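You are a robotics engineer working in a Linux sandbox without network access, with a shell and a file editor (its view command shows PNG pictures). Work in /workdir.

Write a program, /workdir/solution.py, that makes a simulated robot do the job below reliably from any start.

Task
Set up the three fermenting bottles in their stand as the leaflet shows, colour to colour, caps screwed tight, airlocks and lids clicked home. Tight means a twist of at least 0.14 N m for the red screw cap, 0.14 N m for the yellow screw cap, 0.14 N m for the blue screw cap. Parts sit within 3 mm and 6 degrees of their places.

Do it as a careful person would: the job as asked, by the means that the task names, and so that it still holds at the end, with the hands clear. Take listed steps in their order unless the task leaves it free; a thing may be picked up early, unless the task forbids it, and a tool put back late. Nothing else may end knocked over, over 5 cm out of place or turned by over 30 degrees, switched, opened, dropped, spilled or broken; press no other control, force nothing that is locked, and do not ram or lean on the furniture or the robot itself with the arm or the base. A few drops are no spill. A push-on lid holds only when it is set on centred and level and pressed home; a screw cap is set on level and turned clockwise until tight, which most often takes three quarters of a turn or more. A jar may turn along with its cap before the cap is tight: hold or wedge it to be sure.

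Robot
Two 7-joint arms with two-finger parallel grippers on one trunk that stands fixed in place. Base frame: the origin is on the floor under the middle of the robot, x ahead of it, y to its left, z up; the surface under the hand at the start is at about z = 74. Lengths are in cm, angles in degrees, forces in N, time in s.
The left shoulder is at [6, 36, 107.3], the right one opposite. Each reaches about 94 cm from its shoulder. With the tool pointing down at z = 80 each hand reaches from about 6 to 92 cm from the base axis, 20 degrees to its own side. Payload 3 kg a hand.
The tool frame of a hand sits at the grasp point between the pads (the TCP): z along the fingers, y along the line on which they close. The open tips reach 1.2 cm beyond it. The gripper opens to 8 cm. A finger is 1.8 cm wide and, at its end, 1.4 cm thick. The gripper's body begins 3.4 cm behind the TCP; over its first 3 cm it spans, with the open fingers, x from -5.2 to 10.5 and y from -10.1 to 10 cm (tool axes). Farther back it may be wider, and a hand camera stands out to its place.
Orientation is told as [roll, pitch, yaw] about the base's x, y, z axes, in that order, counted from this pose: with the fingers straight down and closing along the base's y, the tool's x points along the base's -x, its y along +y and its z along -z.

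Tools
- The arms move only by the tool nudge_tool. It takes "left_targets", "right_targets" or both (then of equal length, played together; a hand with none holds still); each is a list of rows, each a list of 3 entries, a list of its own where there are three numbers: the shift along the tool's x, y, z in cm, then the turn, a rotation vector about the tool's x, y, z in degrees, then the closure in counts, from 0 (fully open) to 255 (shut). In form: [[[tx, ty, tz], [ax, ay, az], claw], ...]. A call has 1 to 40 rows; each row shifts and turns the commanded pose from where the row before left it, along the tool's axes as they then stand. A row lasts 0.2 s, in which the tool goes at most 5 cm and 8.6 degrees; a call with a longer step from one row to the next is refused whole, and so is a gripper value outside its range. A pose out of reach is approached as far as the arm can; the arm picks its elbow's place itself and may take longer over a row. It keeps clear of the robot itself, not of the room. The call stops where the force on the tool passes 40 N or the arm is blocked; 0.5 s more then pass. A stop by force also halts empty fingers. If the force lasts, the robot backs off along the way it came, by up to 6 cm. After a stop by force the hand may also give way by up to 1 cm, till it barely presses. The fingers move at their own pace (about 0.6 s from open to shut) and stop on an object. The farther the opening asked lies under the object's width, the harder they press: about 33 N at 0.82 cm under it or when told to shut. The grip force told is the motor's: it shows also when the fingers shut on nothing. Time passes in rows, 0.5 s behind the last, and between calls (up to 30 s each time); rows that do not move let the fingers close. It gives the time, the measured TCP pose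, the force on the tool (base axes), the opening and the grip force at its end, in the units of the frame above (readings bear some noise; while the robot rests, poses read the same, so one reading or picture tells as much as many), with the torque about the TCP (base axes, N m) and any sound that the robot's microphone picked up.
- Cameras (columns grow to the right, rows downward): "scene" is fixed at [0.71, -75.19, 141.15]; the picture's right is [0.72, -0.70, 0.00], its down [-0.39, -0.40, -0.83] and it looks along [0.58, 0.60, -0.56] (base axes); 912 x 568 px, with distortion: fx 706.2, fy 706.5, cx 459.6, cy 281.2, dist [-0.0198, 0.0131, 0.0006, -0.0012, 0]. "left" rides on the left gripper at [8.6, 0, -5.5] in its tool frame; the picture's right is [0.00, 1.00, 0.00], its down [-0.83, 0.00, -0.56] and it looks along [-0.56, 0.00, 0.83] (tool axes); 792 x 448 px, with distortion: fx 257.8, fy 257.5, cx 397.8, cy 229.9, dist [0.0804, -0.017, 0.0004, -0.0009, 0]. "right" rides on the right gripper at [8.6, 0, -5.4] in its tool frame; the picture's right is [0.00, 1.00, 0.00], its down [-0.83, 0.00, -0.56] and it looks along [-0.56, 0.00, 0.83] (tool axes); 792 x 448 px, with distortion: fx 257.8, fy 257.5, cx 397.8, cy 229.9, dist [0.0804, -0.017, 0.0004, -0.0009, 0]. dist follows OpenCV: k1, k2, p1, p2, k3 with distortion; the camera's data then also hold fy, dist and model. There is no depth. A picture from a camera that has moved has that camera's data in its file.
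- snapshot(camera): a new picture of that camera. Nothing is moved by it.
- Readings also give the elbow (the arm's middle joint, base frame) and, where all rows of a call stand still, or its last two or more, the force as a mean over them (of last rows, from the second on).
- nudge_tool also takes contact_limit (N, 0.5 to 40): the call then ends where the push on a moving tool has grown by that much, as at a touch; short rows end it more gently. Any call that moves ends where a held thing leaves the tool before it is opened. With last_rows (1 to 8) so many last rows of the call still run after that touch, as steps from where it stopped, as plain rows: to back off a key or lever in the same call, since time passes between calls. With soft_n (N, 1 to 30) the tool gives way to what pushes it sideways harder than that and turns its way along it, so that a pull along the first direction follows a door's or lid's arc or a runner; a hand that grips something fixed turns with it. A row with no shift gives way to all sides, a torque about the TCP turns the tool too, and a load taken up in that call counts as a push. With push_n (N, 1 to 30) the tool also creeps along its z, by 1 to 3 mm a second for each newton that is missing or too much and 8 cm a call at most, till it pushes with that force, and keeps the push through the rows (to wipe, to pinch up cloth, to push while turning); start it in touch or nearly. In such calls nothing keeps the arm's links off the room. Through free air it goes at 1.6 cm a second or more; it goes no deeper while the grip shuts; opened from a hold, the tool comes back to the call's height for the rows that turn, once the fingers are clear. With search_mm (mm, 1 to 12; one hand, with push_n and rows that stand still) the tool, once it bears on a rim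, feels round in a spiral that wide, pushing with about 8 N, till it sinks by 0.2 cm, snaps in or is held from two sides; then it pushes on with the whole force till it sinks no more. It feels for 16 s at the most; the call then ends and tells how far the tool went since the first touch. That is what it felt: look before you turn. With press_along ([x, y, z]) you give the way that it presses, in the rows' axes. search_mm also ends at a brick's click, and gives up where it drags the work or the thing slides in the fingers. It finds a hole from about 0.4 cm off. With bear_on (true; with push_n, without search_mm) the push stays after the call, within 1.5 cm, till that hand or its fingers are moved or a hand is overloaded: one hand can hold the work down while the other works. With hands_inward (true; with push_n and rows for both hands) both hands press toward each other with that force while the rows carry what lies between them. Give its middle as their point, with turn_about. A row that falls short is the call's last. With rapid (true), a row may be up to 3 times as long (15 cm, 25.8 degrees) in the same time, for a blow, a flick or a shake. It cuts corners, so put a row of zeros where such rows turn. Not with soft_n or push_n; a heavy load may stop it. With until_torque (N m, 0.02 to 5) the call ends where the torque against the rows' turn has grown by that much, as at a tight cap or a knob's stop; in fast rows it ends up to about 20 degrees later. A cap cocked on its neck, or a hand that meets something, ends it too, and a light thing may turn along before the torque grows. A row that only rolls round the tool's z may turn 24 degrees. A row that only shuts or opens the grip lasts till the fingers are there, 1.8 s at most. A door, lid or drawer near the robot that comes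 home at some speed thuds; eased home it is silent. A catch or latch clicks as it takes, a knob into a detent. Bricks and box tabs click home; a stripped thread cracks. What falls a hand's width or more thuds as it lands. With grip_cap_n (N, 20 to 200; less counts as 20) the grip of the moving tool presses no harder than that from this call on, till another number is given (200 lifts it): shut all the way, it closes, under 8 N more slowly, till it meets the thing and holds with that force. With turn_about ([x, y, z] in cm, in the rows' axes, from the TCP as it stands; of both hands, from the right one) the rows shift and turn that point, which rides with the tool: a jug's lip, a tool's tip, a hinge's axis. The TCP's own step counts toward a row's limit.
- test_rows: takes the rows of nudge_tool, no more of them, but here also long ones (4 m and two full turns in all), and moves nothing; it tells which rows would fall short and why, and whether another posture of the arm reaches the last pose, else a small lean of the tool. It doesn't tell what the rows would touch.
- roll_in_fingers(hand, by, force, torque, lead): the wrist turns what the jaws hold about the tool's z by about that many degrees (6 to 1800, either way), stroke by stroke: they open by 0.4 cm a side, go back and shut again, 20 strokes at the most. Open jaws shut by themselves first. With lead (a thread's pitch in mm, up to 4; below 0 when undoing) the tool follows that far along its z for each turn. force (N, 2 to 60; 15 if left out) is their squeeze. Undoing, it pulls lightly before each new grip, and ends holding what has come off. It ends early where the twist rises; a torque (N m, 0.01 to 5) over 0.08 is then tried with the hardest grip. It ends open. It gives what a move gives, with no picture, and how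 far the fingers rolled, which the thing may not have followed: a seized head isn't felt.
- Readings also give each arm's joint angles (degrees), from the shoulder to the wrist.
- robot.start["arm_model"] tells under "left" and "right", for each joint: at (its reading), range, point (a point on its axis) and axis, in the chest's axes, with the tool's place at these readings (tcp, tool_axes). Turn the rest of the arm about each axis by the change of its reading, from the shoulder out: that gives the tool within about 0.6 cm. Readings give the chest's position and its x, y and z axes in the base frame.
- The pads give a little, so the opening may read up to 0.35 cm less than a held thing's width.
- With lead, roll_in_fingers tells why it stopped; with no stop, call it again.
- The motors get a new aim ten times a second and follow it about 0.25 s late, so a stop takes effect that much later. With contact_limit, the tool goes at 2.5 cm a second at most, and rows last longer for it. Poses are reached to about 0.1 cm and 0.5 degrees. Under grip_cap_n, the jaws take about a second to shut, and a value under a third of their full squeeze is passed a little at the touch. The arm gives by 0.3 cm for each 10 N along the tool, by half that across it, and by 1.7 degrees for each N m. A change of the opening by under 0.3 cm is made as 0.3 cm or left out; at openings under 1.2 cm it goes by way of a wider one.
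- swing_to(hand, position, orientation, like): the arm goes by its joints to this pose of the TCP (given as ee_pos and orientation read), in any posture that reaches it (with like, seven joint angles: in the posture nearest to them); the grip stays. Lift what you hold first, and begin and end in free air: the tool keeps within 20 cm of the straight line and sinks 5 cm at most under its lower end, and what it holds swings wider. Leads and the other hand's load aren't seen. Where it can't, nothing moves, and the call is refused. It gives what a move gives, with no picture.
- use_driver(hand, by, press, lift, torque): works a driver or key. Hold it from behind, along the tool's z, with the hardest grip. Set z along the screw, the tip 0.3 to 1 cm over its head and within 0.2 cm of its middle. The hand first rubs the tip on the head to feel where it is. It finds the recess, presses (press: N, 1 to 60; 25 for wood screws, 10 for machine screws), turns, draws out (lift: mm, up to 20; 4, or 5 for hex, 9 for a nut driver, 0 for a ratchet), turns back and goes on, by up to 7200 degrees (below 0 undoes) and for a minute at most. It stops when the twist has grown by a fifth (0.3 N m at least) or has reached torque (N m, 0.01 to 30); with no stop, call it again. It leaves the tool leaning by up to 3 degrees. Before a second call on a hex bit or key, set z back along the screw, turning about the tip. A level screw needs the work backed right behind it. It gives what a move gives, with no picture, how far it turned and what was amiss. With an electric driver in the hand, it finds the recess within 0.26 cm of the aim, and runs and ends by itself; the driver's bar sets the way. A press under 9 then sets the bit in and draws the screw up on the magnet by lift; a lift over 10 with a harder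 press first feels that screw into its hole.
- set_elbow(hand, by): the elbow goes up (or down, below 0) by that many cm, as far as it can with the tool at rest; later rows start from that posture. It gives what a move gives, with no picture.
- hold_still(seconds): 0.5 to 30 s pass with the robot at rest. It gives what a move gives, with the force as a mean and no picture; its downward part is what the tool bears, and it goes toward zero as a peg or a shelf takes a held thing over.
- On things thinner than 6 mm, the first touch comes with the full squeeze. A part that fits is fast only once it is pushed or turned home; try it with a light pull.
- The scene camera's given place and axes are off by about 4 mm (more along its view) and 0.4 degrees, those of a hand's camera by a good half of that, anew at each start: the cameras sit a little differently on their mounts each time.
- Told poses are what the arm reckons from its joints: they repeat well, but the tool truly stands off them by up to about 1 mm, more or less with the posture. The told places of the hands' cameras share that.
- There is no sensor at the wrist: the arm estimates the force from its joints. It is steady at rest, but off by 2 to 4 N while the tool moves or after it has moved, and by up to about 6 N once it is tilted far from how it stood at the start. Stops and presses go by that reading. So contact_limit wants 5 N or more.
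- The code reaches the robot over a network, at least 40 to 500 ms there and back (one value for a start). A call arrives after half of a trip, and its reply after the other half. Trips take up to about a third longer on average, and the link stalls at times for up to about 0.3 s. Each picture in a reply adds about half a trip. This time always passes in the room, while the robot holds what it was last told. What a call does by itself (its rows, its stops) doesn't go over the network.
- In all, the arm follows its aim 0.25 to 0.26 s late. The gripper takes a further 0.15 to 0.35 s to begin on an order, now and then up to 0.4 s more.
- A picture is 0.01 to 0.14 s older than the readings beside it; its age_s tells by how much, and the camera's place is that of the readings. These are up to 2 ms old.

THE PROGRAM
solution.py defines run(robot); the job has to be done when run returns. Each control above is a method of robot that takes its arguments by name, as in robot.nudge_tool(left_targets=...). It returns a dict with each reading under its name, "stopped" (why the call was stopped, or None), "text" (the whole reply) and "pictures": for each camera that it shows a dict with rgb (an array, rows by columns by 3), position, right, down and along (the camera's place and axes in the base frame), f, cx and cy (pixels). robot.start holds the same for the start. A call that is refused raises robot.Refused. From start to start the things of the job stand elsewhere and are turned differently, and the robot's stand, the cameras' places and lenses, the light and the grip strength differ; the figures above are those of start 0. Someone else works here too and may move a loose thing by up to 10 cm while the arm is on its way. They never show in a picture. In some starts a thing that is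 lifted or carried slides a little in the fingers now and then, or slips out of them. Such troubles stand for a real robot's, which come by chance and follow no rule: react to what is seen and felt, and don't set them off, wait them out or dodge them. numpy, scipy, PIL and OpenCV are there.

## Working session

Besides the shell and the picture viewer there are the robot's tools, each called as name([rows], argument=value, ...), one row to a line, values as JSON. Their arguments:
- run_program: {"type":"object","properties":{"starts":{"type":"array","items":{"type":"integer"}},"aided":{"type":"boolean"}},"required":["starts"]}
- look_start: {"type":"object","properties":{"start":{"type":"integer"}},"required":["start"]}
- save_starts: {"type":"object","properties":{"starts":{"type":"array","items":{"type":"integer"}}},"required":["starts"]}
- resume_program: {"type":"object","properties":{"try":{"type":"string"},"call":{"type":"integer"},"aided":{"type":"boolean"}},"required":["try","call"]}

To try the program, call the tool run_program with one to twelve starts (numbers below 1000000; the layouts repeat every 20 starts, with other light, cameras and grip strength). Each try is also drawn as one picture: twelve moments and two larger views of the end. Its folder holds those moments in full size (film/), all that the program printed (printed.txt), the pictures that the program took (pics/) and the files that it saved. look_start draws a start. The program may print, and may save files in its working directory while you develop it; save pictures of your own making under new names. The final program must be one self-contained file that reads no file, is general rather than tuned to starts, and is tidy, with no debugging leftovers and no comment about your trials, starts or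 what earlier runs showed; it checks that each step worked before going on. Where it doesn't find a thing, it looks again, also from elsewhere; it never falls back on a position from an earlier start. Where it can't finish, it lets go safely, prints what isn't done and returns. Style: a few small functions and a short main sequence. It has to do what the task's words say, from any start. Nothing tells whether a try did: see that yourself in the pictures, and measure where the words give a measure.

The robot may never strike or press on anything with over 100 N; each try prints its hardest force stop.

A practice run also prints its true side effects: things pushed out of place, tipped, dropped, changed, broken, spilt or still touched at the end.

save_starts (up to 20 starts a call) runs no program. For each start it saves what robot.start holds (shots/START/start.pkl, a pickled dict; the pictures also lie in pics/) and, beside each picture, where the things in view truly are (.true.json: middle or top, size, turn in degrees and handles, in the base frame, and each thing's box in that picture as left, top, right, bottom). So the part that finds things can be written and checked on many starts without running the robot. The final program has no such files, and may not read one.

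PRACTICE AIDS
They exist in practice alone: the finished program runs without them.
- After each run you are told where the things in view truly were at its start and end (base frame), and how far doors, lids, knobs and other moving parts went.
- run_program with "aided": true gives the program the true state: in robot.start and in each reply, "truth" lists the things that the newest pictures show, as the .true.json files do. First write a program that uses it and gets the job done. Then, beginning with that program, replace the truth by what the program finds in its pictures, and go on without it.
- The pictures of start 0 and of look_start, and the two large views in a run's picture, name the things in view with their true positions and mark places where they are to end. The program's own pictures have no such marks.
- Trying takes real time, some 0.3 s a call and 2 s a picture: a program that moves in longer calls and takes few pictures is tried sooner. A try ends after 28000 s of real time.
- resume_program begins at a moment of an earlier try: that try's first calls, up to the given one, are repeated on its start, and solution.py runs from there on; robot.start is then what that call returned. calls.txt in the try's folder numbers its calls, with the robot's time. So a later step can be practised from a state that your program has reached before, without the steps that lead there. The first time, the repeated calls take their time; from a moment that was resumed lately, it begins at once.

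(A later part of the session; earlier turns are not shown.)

View /tmp/m0.png

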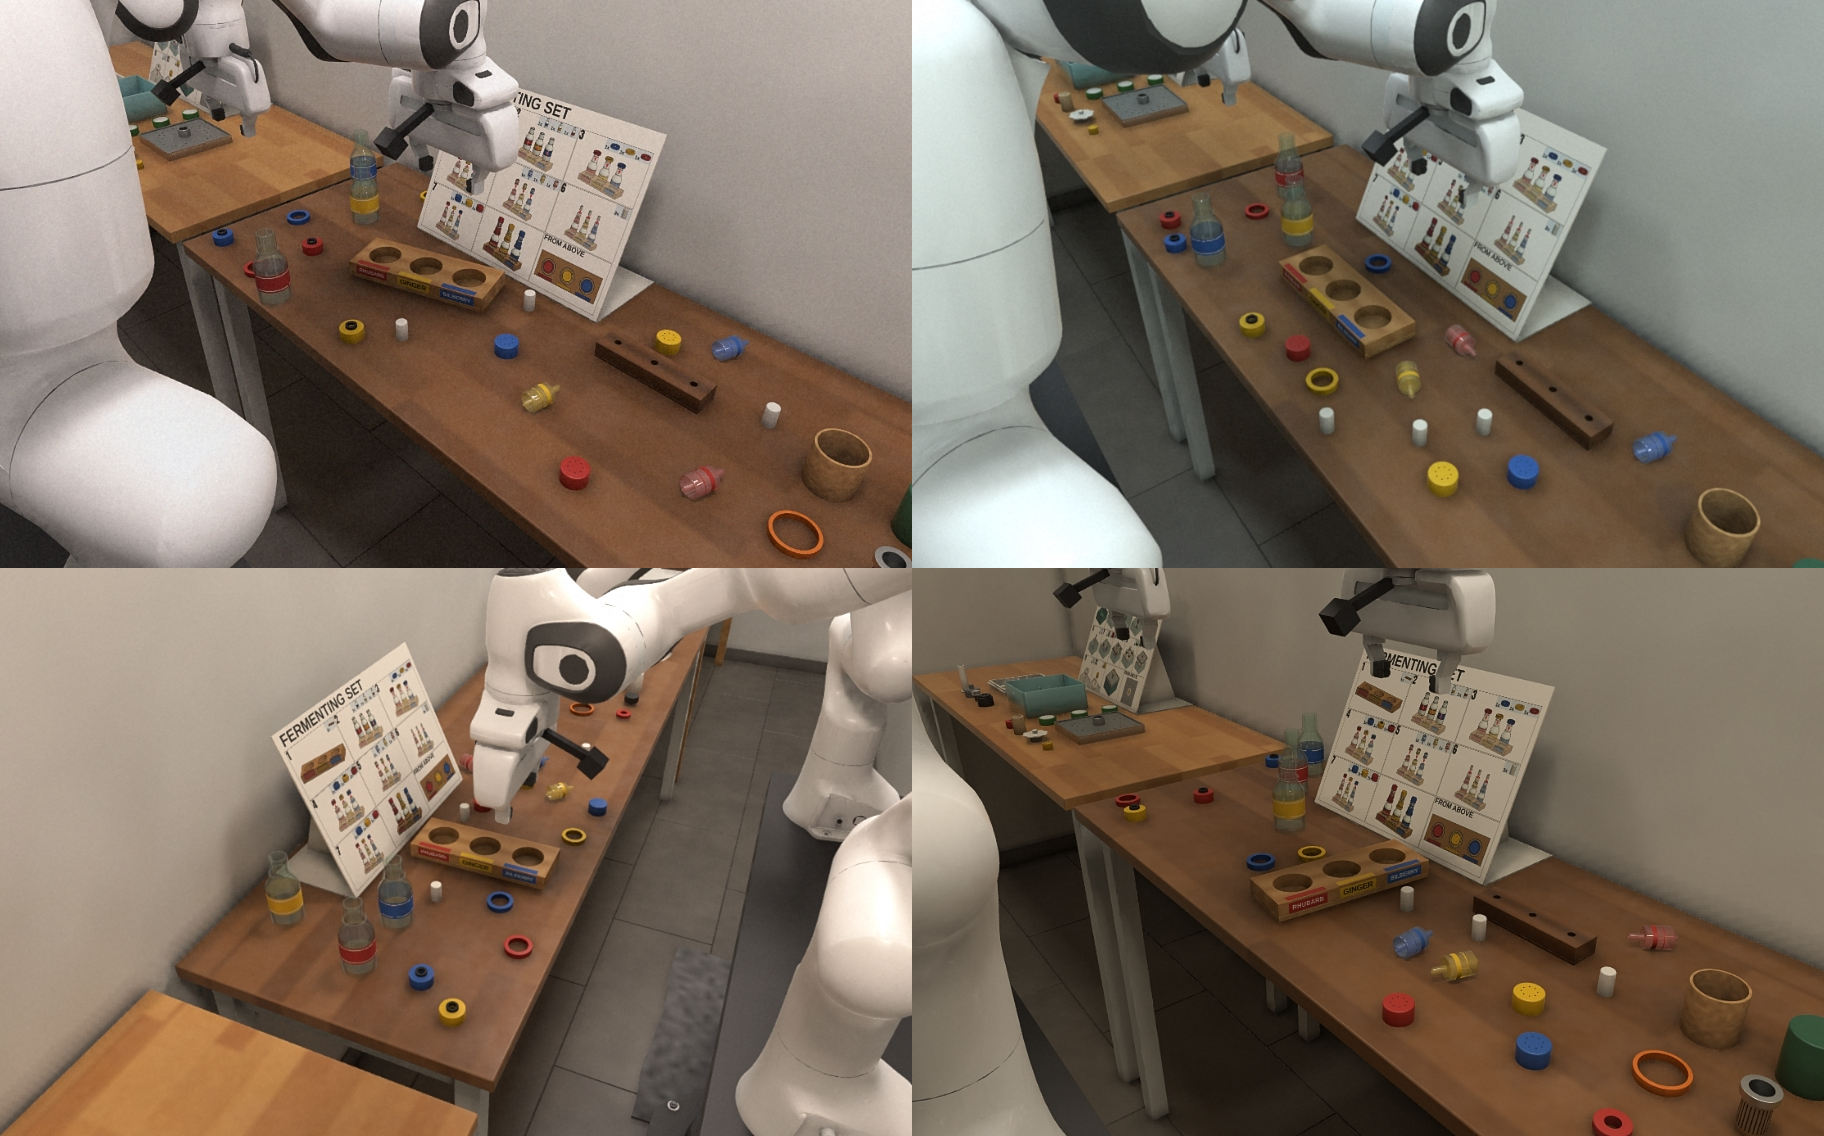

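View /tmp/m1.png

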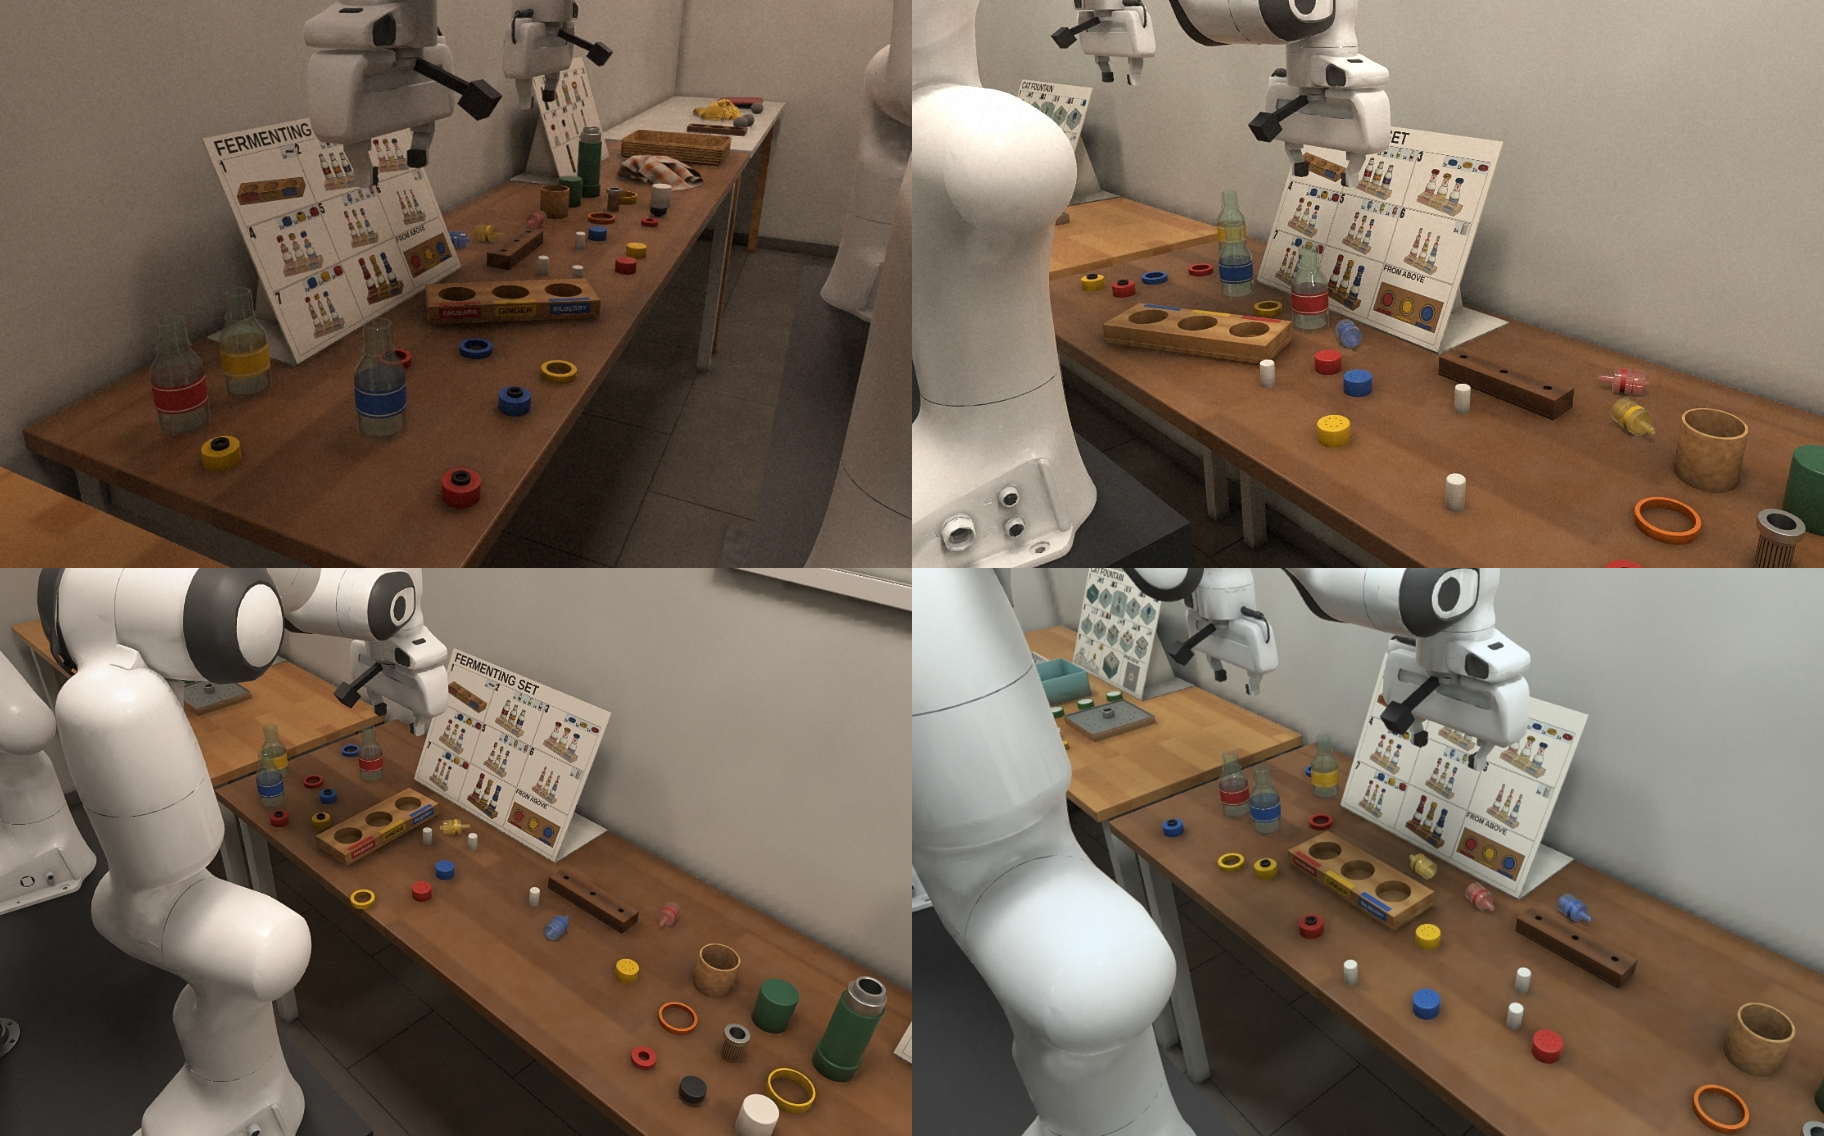

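View /tmp/m2.png

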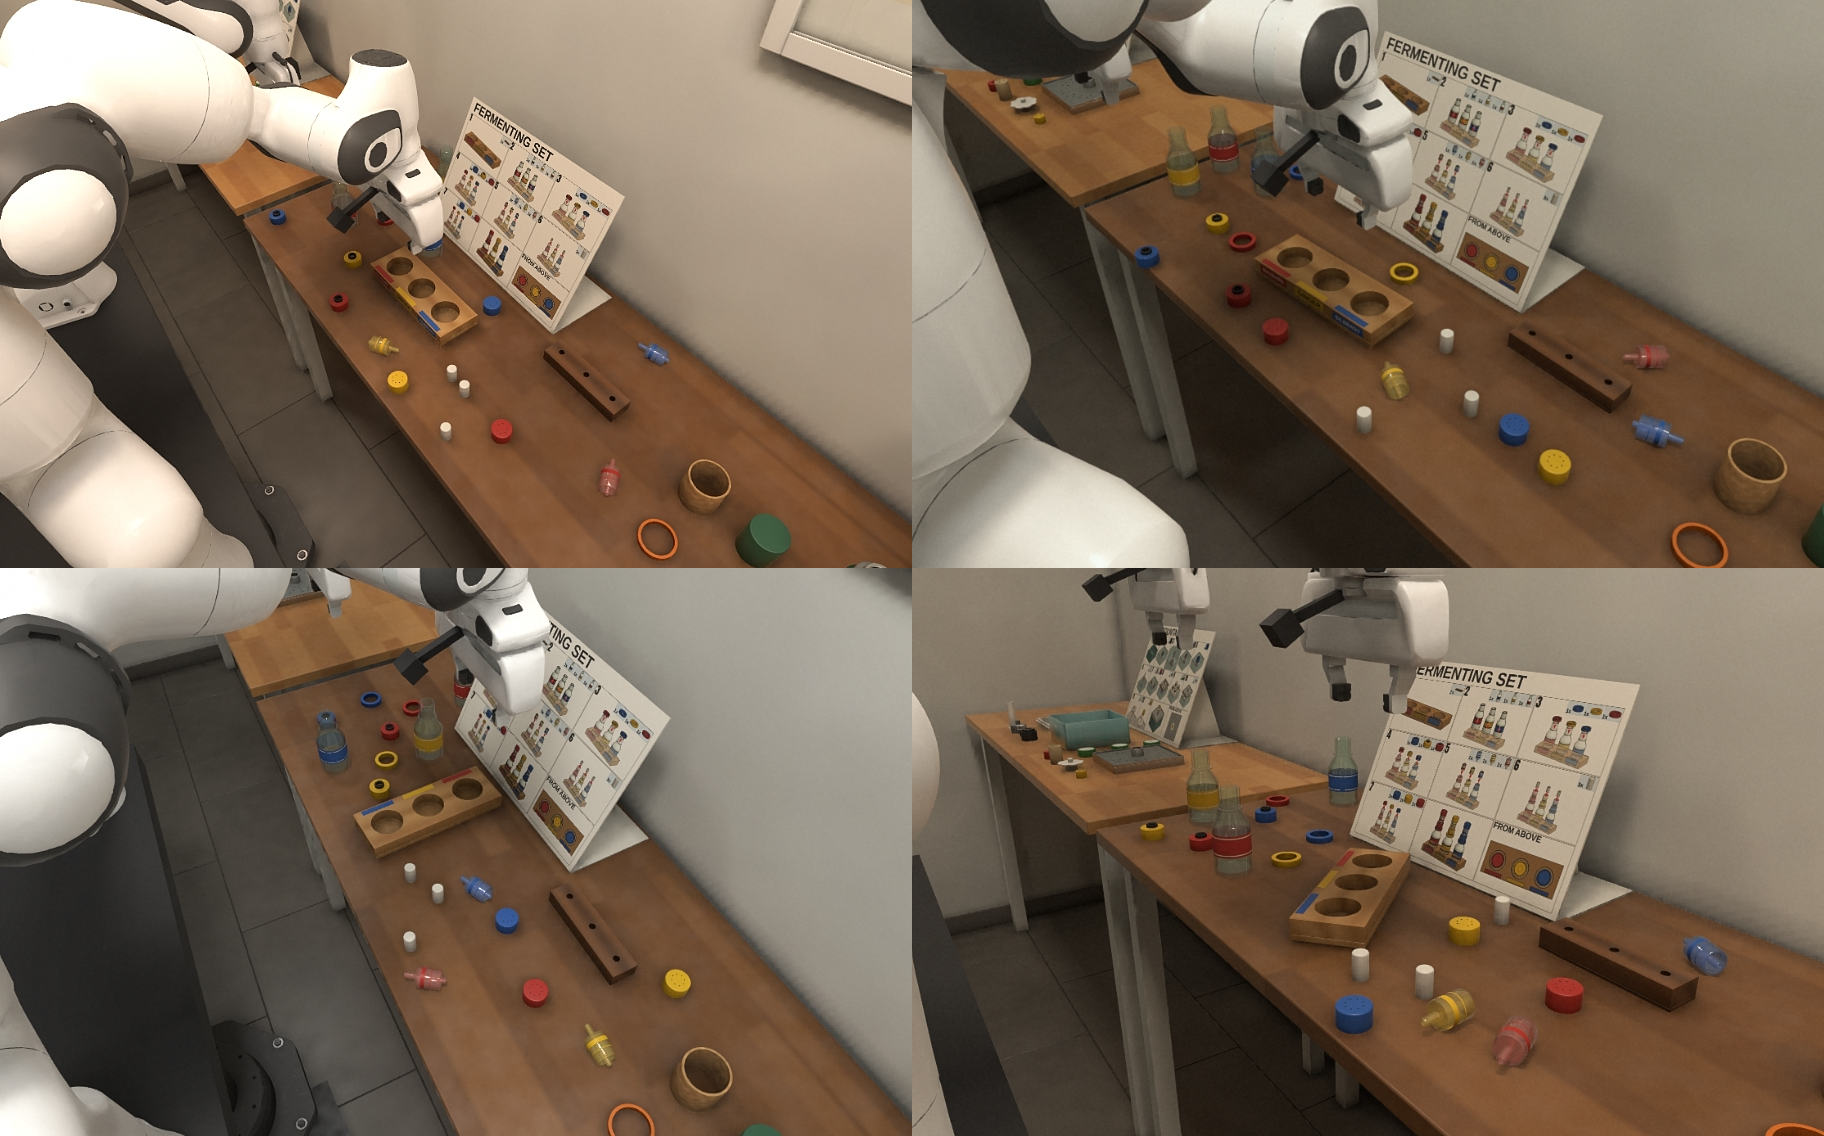

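View /tmp/m3.png

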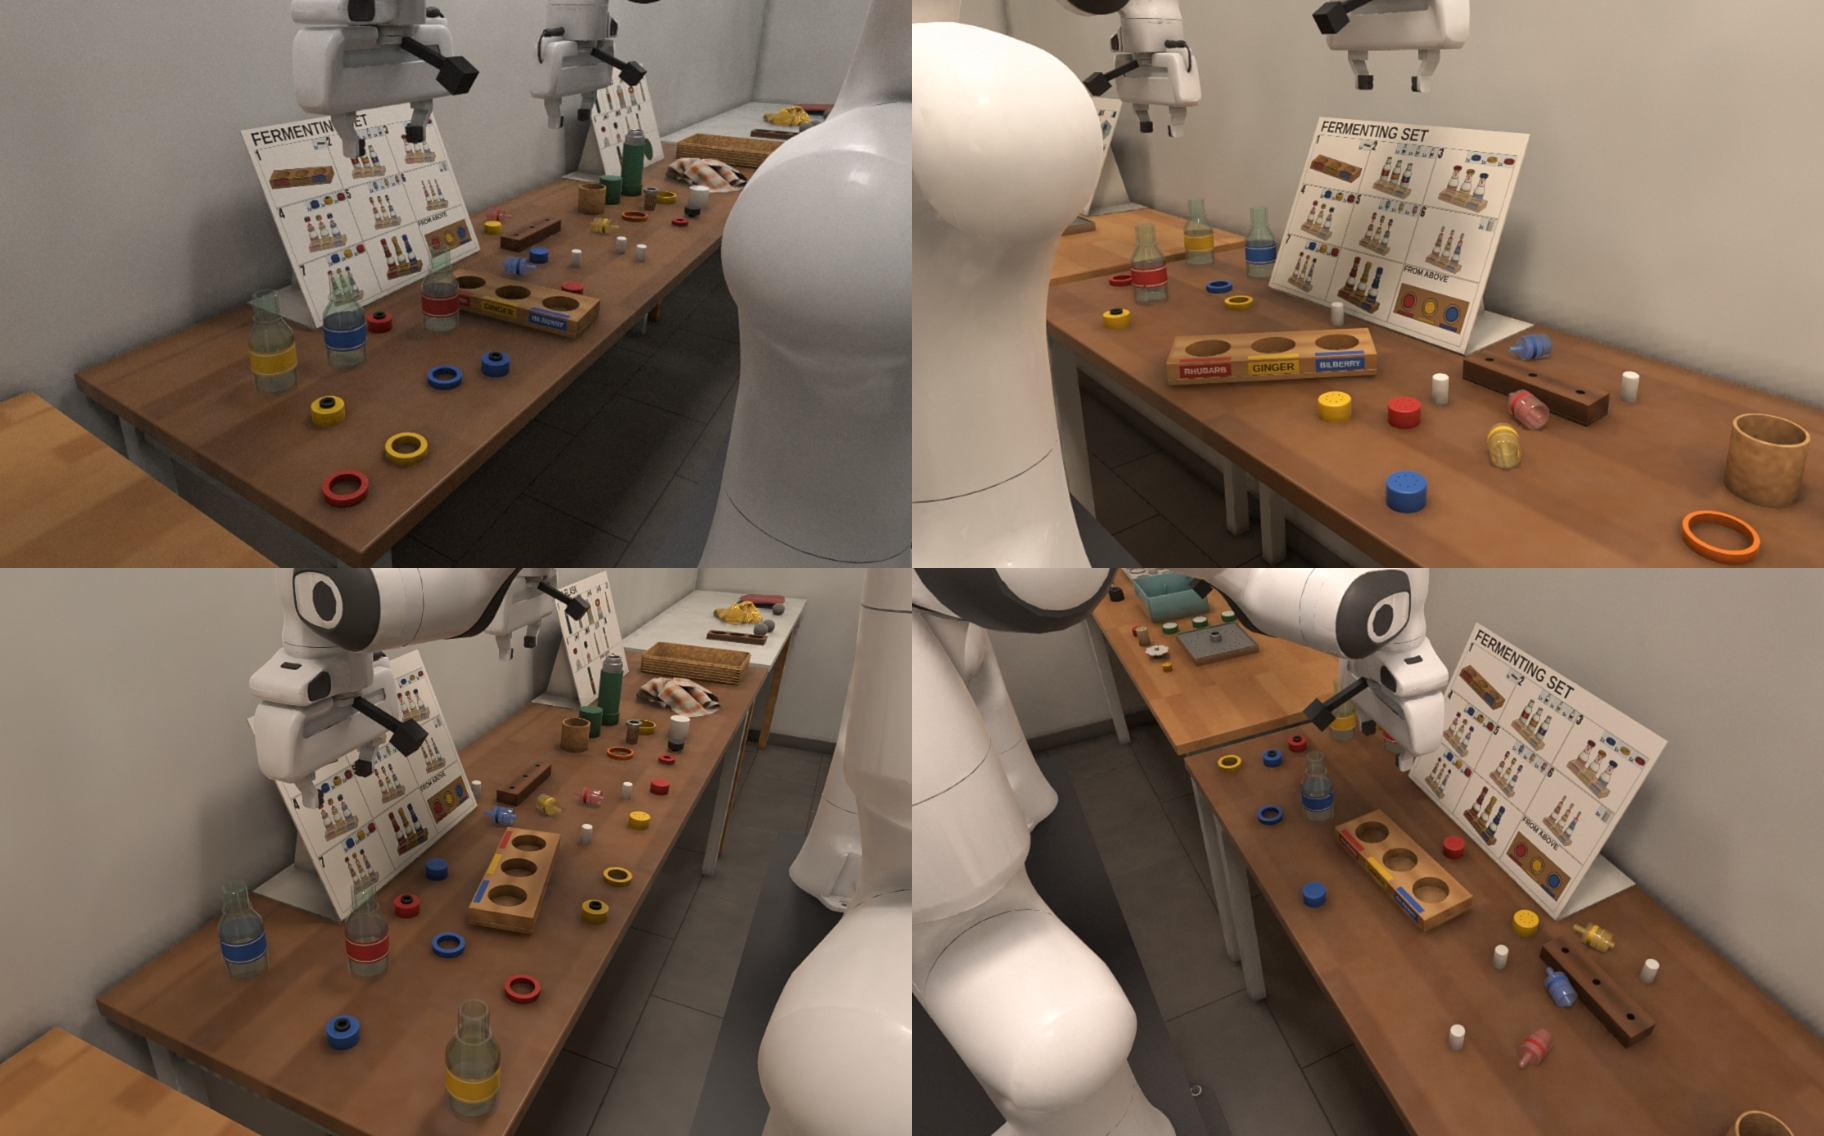

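View /tmp/m4.png

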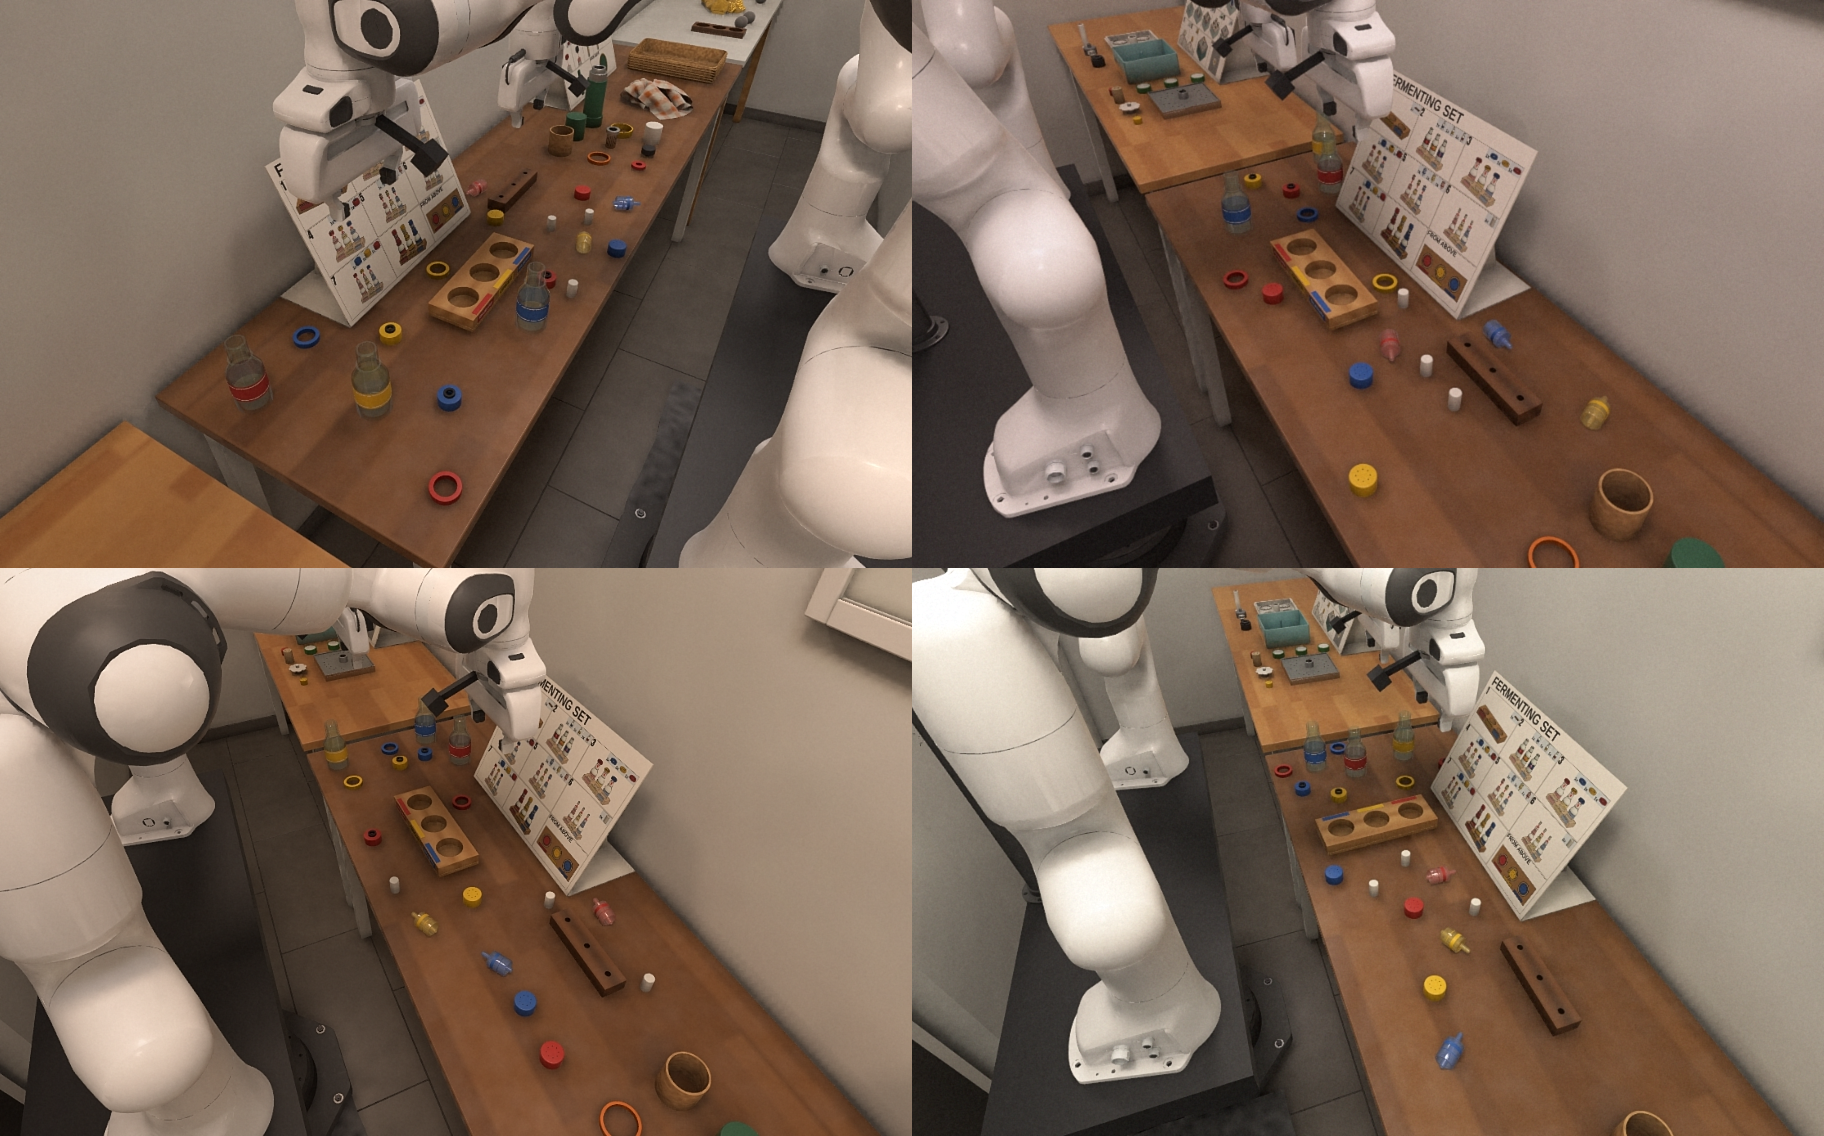

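```bash
mkdir -p /workdir/dev; cd /workdir; cat > dev/base.py <<'EOF'
import numpy as np, cv2, time
from scipy.spatial.transform import Rotation as Rot
R0 = np.diag([-1.0, 1.0, -1.0])
def ori(roll=0, pitch=0, yaw=0):
    return Rot.from_euler('xyz', [roll, pitch, yaw], degrees=True).as_matrix() @ R0
def euler(R):
    return Rot.from_matrix(R @ R0).as_euler('xyz', degrees=True)
class Arm:
    def __init__(s, robot, name):
        s.robot, s.name, s.claw = robot, name, 0
        s.take(robot.start)
    def take(s, r):
        s.r = r
        s.p = np.array(r[s.name + '_ee_pos'], float)
        s.R = ori(*r[s.name + '_orientation'])
        return r
    def rows(s, ways, step=4.5, turn=8.0):
        p, R, rows = s.p, s.R, []
        for q, Q in ways:
            q = np.array(q, float); Q = R if Q is None else Q
            rv = Rot.from_matrix(R.T @ Q).as_rotvec(degrees=True)
            n = max(1, int(np.ceil(max(np.linalg.norm(q - p) / step, np.linalg.norm(rv) / turn))))
            d = (q - p) / n
            for i in range(n):
                rows.append([(R.T @ d).tolist(), (rv / n).tolist(), s.claw])
                R = R @ Rot.from_rotvec(rv / n, degrees=True).as_matrix()
            p = q
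        return rows
    def send(s, rows, **kw):
        for i in range(0, len(rows), 40):
            r = s.take(s.robot.nudge_tool(**{s.name + '_targets': rows[i:i + 40]}, **kw))
            if r['stopped']: print('STOPPED', r['stopped']); break
        return r
    def go(s, p, R=None, step=4.5, turn=8.0, **kw):
        return s.send(s.rows([(p, R)], step, turn), **kw)
    def grip(s, claw, **kw):
        s.claw = claw
        return s.send([[[0,0,0],[0,0,0],claw]], **kw)
EOF
cat > dev/e1.py <<'EOF'
def run(robot):
    R = Arm(robot, 'right'); L = Arm(robot, 'left')
    t=time.time()
    r = R.go([62, -14, 104], ori(0, -25, 0))
    print(time.time()-t, r['text'], list(r['pictures']), r.keys())
    for p in [[66,-14,96],[66,-3,96],[66,7,96],[66,-14,88],[66,-3,88],[66,7,88]]:
        t=time.time()
        r = R.go(p, ori(0,-40,0))
        print(time.time()-t, R.p, euler(R.R), list(r['pictures']), r['time_s'])
        t=time.time()
        r = robot.snapshot(camera='right')
        print(time.time()-t, list(r['pictures']), r.keys())
    print(r['text'])
EOF
cat dev/base.py dev/e1.py > solution.py
```

```text
(no output)
```

run_program(starts=[0], aided=true)

```text
start 0: the program ran to its end; ended at 16 s after 13 calls; force stops 0; side effects: none; picture: runs/003_start0/film.png
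truly, at the start (base frame, cm): bottle stand middle [66.2, 0.9, 75.5], turned -70.0 degrees; red brew bottle middle [44.9, 14.0, 80.3], turned 51.0 degrees; red neck ring middle [47.0, 23.5, 74.5], turned 170.0 degrees; airlock bell middle [72.8, -16.5, 75.5], turned -71.0 degrees; yellow brew bottle middle [71.7, 24.7, 80.3], turned -84.0 degrees; yellow neck ring middle [87.0, 22.8, 74.5], turned 130.0 degrees; airlock bell middle [53.2, -8.2, 75.5], turned 114.0 degrees; blue brew bottle middle [80.4, 36.4, 80.3], turned 73.0 degrees; blue neck ring middle [62.5, 34.3, 74.5], turned -2.0 degrees; airlock bell middle [76.1, -55.4, 75.5], turned -166.0 degrees; red screw cap middle [57.9, 22.5, 75.1], turned -71.0 degrees; red airlock middle [60.1, -54.8, 75.5], turned -18.0 degrees; red vented lid middle [50.5, -43.3, 75.0], turned 80.0 degrees; yellow screw cap middle [48.0, -2.6, 75.1], turned -46.0 degrees; yellow airlock middle [57.4, -32.2, 75.5], turned -10.0 degrees; yellow vented lid middle [80.2, -37.4, 75.0], turned -150.0 degrees
truly, at the end (base frame, cm): bottle stand middle [66.2, 0.9, 75.5], turned -70.0 degrees; red brew bottle middle [44.9, 14.0, 80.3], turned 51.0 degrees; red neck ring middle [47.0, 23.5, 74.5], turned 170.0 degrees; airlock bell middle [72.8, -16.5, 75.5], turned -71.0 degrees; yellow brew bottle middle [71.7, 24.7, 80.3], turned -84.0 degrees; yellow neck ring middle [87.0, 22.8, 74.5], turned 130.0 degrees; airlock bell middle [53.2, -8.2, 75.5], turned 114.0 degrees; blue brew bottle middle [80.4, 36.4, 80.3], turned 73.0 degrees; blue neck ring middle [62.5, 34.3, 74.5], turned -2.0 degrees; airlock bell middle [76.1, -55.4, 75.5], turned -166.0 degrees; red screw cap middle [57.9, 22.5, 75.1], turned -71.0 degrees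; red airlock middle [60.1, -54.8, 75.5], turned -18.0 degrees; red vented lid middle [50.5, -43.3, 75.0], turned 80.0 degrees; yellow screw cap middle [48.0, -2.6, 75.1], turned -46.0 degrees; yellow airlock middle [57.4, -32.2, 75.5], turned -10.0 degrees; yellow vented lid middle [80.2, -37.4, 75.0], turned -150.0 degrees
0.7411952018737793 time_s: 1.5
left_ee_pos: [48.31, 25.23, 100.64]
left_orientation: [0.0, 0.0, 0.0]
left_wrist_force: [-0.8, -0.1, -0.8]
left_ft_torque: [0.05, -0.14, 0.02]
left_opening: 8.01
left_gripper_force: 0.1
left_joint angles: [7.5, -14.2, 6.7, 144.5, 2.1, 49.7, 12.6]
left_elbow: [6.01, 34.99, 139.9]
right_ee_pos: [61.97, -14.03, 104.01]
right_orientation: [0.0, -24.9, -0.3]
right_wrist_force: [-1.5, 0.6, -0.4]
right_ft_torque: [-0.17, 0.07, -0.22]
right_opening: 8.01
right_gripper_force: 0.1
right_joint angles: [18.8, 2.5, 3.2, 127.9, -20.3, 27.9, 38.5]
right_elbow: [14.9, -32.51, 138.49]
right joints allow a turn about the tool's z of: [80.0, -240.0]
chest position: [-0.0, -0.01, 107.28]
chest axes: [[1.0, 0.0, 0.0001], [0.0, 1.0, 0.0], [-0.0001, 0.0, 1.0]] [] dict_keys(['stopped', 'text', 'time_s', 'left_ee_pos', 'left_orientation', 'left_wrist_force', 'left_ft_torque', 'left_opening', 'left_gripper_force', 'left_joint angles', 'left_elbow', 'right_ee_pos', 'right_orientation', 'right_wrist_force', 'right_ft_torque', 'right_opening', 'right_gripper_force', 'right_joint angles', 'right_elbow', "right joints allow a turn about the tool's z of", 'chest position', 'chest axes', 'truth', 'pictures'])
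0.6467969417572021 [ 66.06 -14.    96.03] [  0.  -40.1   0.3] [] 2.9
0.8309001922607422 ['right'] dict_keys(['stopped', 'text', 'taken', 'truth', 'pictures'])
0.7522532939910889 [65.95 -2.96 95.88] [ -0.3 -39.9   0.4] [] 5.0
1.0919055938720703 ['right'] dict_keys(['stopped', 'text', 'taken', 'truth', 'pictures'])
0.7829365730285645 [66.07  6.97 96.09] [  0.2 -40.   -0.5] [] 7.1
0.7687811851501465 ['right'] dict_keys(['stopped', 'text', 'taken', 'truth', 'pictures'])
1.3750042915344238 [ 66.05 -13.93  88.01] [  0.  -40.    0.1] [] 10.7
1.0033669471740723 ['right'] dict_keys(['stopped', 'text', 'taken', 'truth', 'pictures'])
1.090665578842163 [66.   -3.16 87.96] [ 1.24240417e-17 -3.99000000e+01  1.00000000e-01] [] 13.5
0.7371909618377686 ['right'] dict_keys(['stopped', 'text', 'taken', 'truth', 'pictures'])
0.7836804389953613 [66.04  7.09 88.01] [  0.2 -40.   -0.2] [] 15.6
0.7295722961425781 ['right'] dict_keys(['stopped', 'text', 'taken', 'truth', 'pictures'])
taken
```

```bash
cd /workdir/runs/003_start0; ls -R . | head -60; cat calls.txt; python3 -c "
import cv2,numpy as np,glob
fs=sorted(glob.glob('pics/*right.png'))[-6:]
ims=[cv2.rotate(cv2.imread(f),cv2.ROTATE_180) for f in fs]
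cv2.imwrite('/tmp/a.png',np.vstack([np.hstack([ims[i],ims[i+3]]) for i in range(3)]))
"
```

```text
.:
calls.txt
film
film.png
pics
printed.txt
solution.py

./film:
00_0s.png
01_0s.png
02_5s.png
03_5s.png
04_5s.png
05_11s.png
06_11s.png
07_16s.png
08_16s.png
09_16s.png
10_16s.png
11_16s.png

./pics:
000_left.json
000_left.png
000_right.json
000_right.png
000_scene.json
000_scene.png
003_right.json
003_right.png
006_right.json
006_right.png
008_right.json
008_right.png
011_right.json
011_right.png
013_right.json
013_right.png
015_right.json
015_right.png
1 1.5 s nudge_tool
2 2.9 s nudge_tool
3 3.4 s snapshot
4 5.0 s nudge_tool
5 5.5 s snapshot
6 7.1 s nudge_tool
7 7.6 s snapshot
8 10.7 s nudge_tool
9 11.1 s snapshot
10 13.5 s nudge_tool
11 13.8 s snapshot
12 15.6 s nudge_tool
13 16.0 s snapshot
```

View /tmp/a.png

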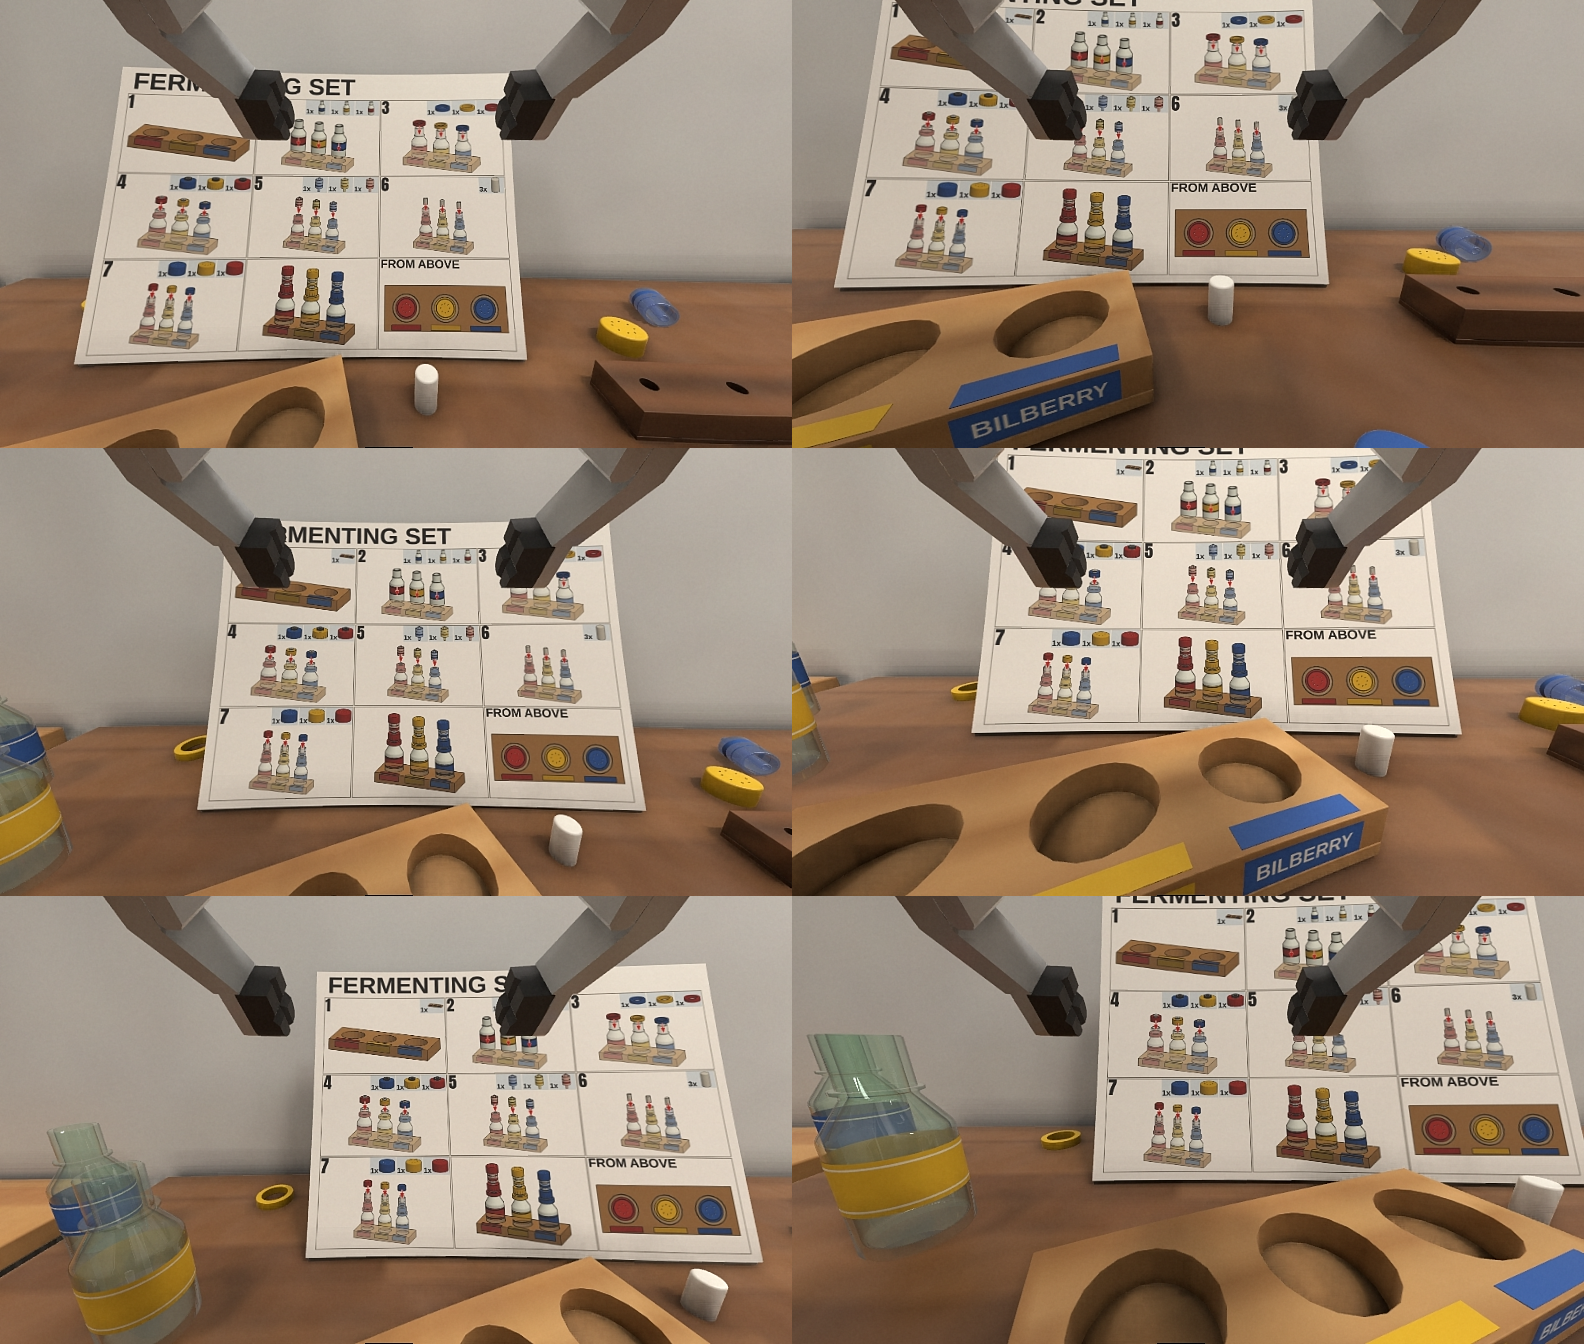

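View /workdir/runs/003_start0/film.png

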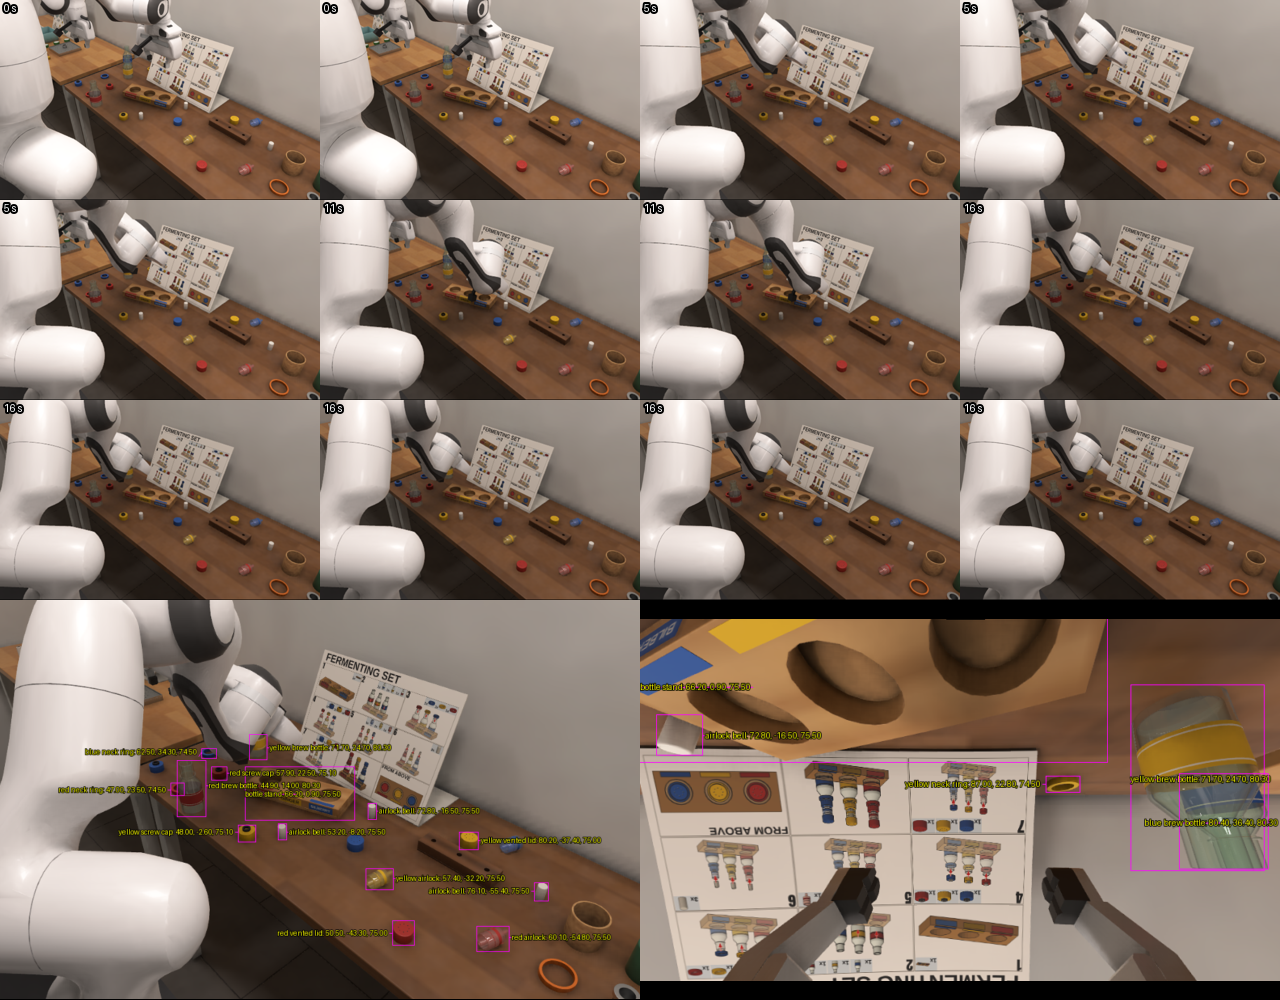

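```bash
cd /workdir/runs/003_start0; python3 -c "
import cv2,numpy as np,glob
a=cv2.rotate(cv2.imread('pics/013_right.png'),cv2.ROTATE_180)[0:290,180:680]
cv2.imwrite('/tmp/a.png',cv2.resize(a,None,fx=3.6,fy=3.6,interpolation=cv2.INTER_CUBIC))
"
```

```text
(no output)
```

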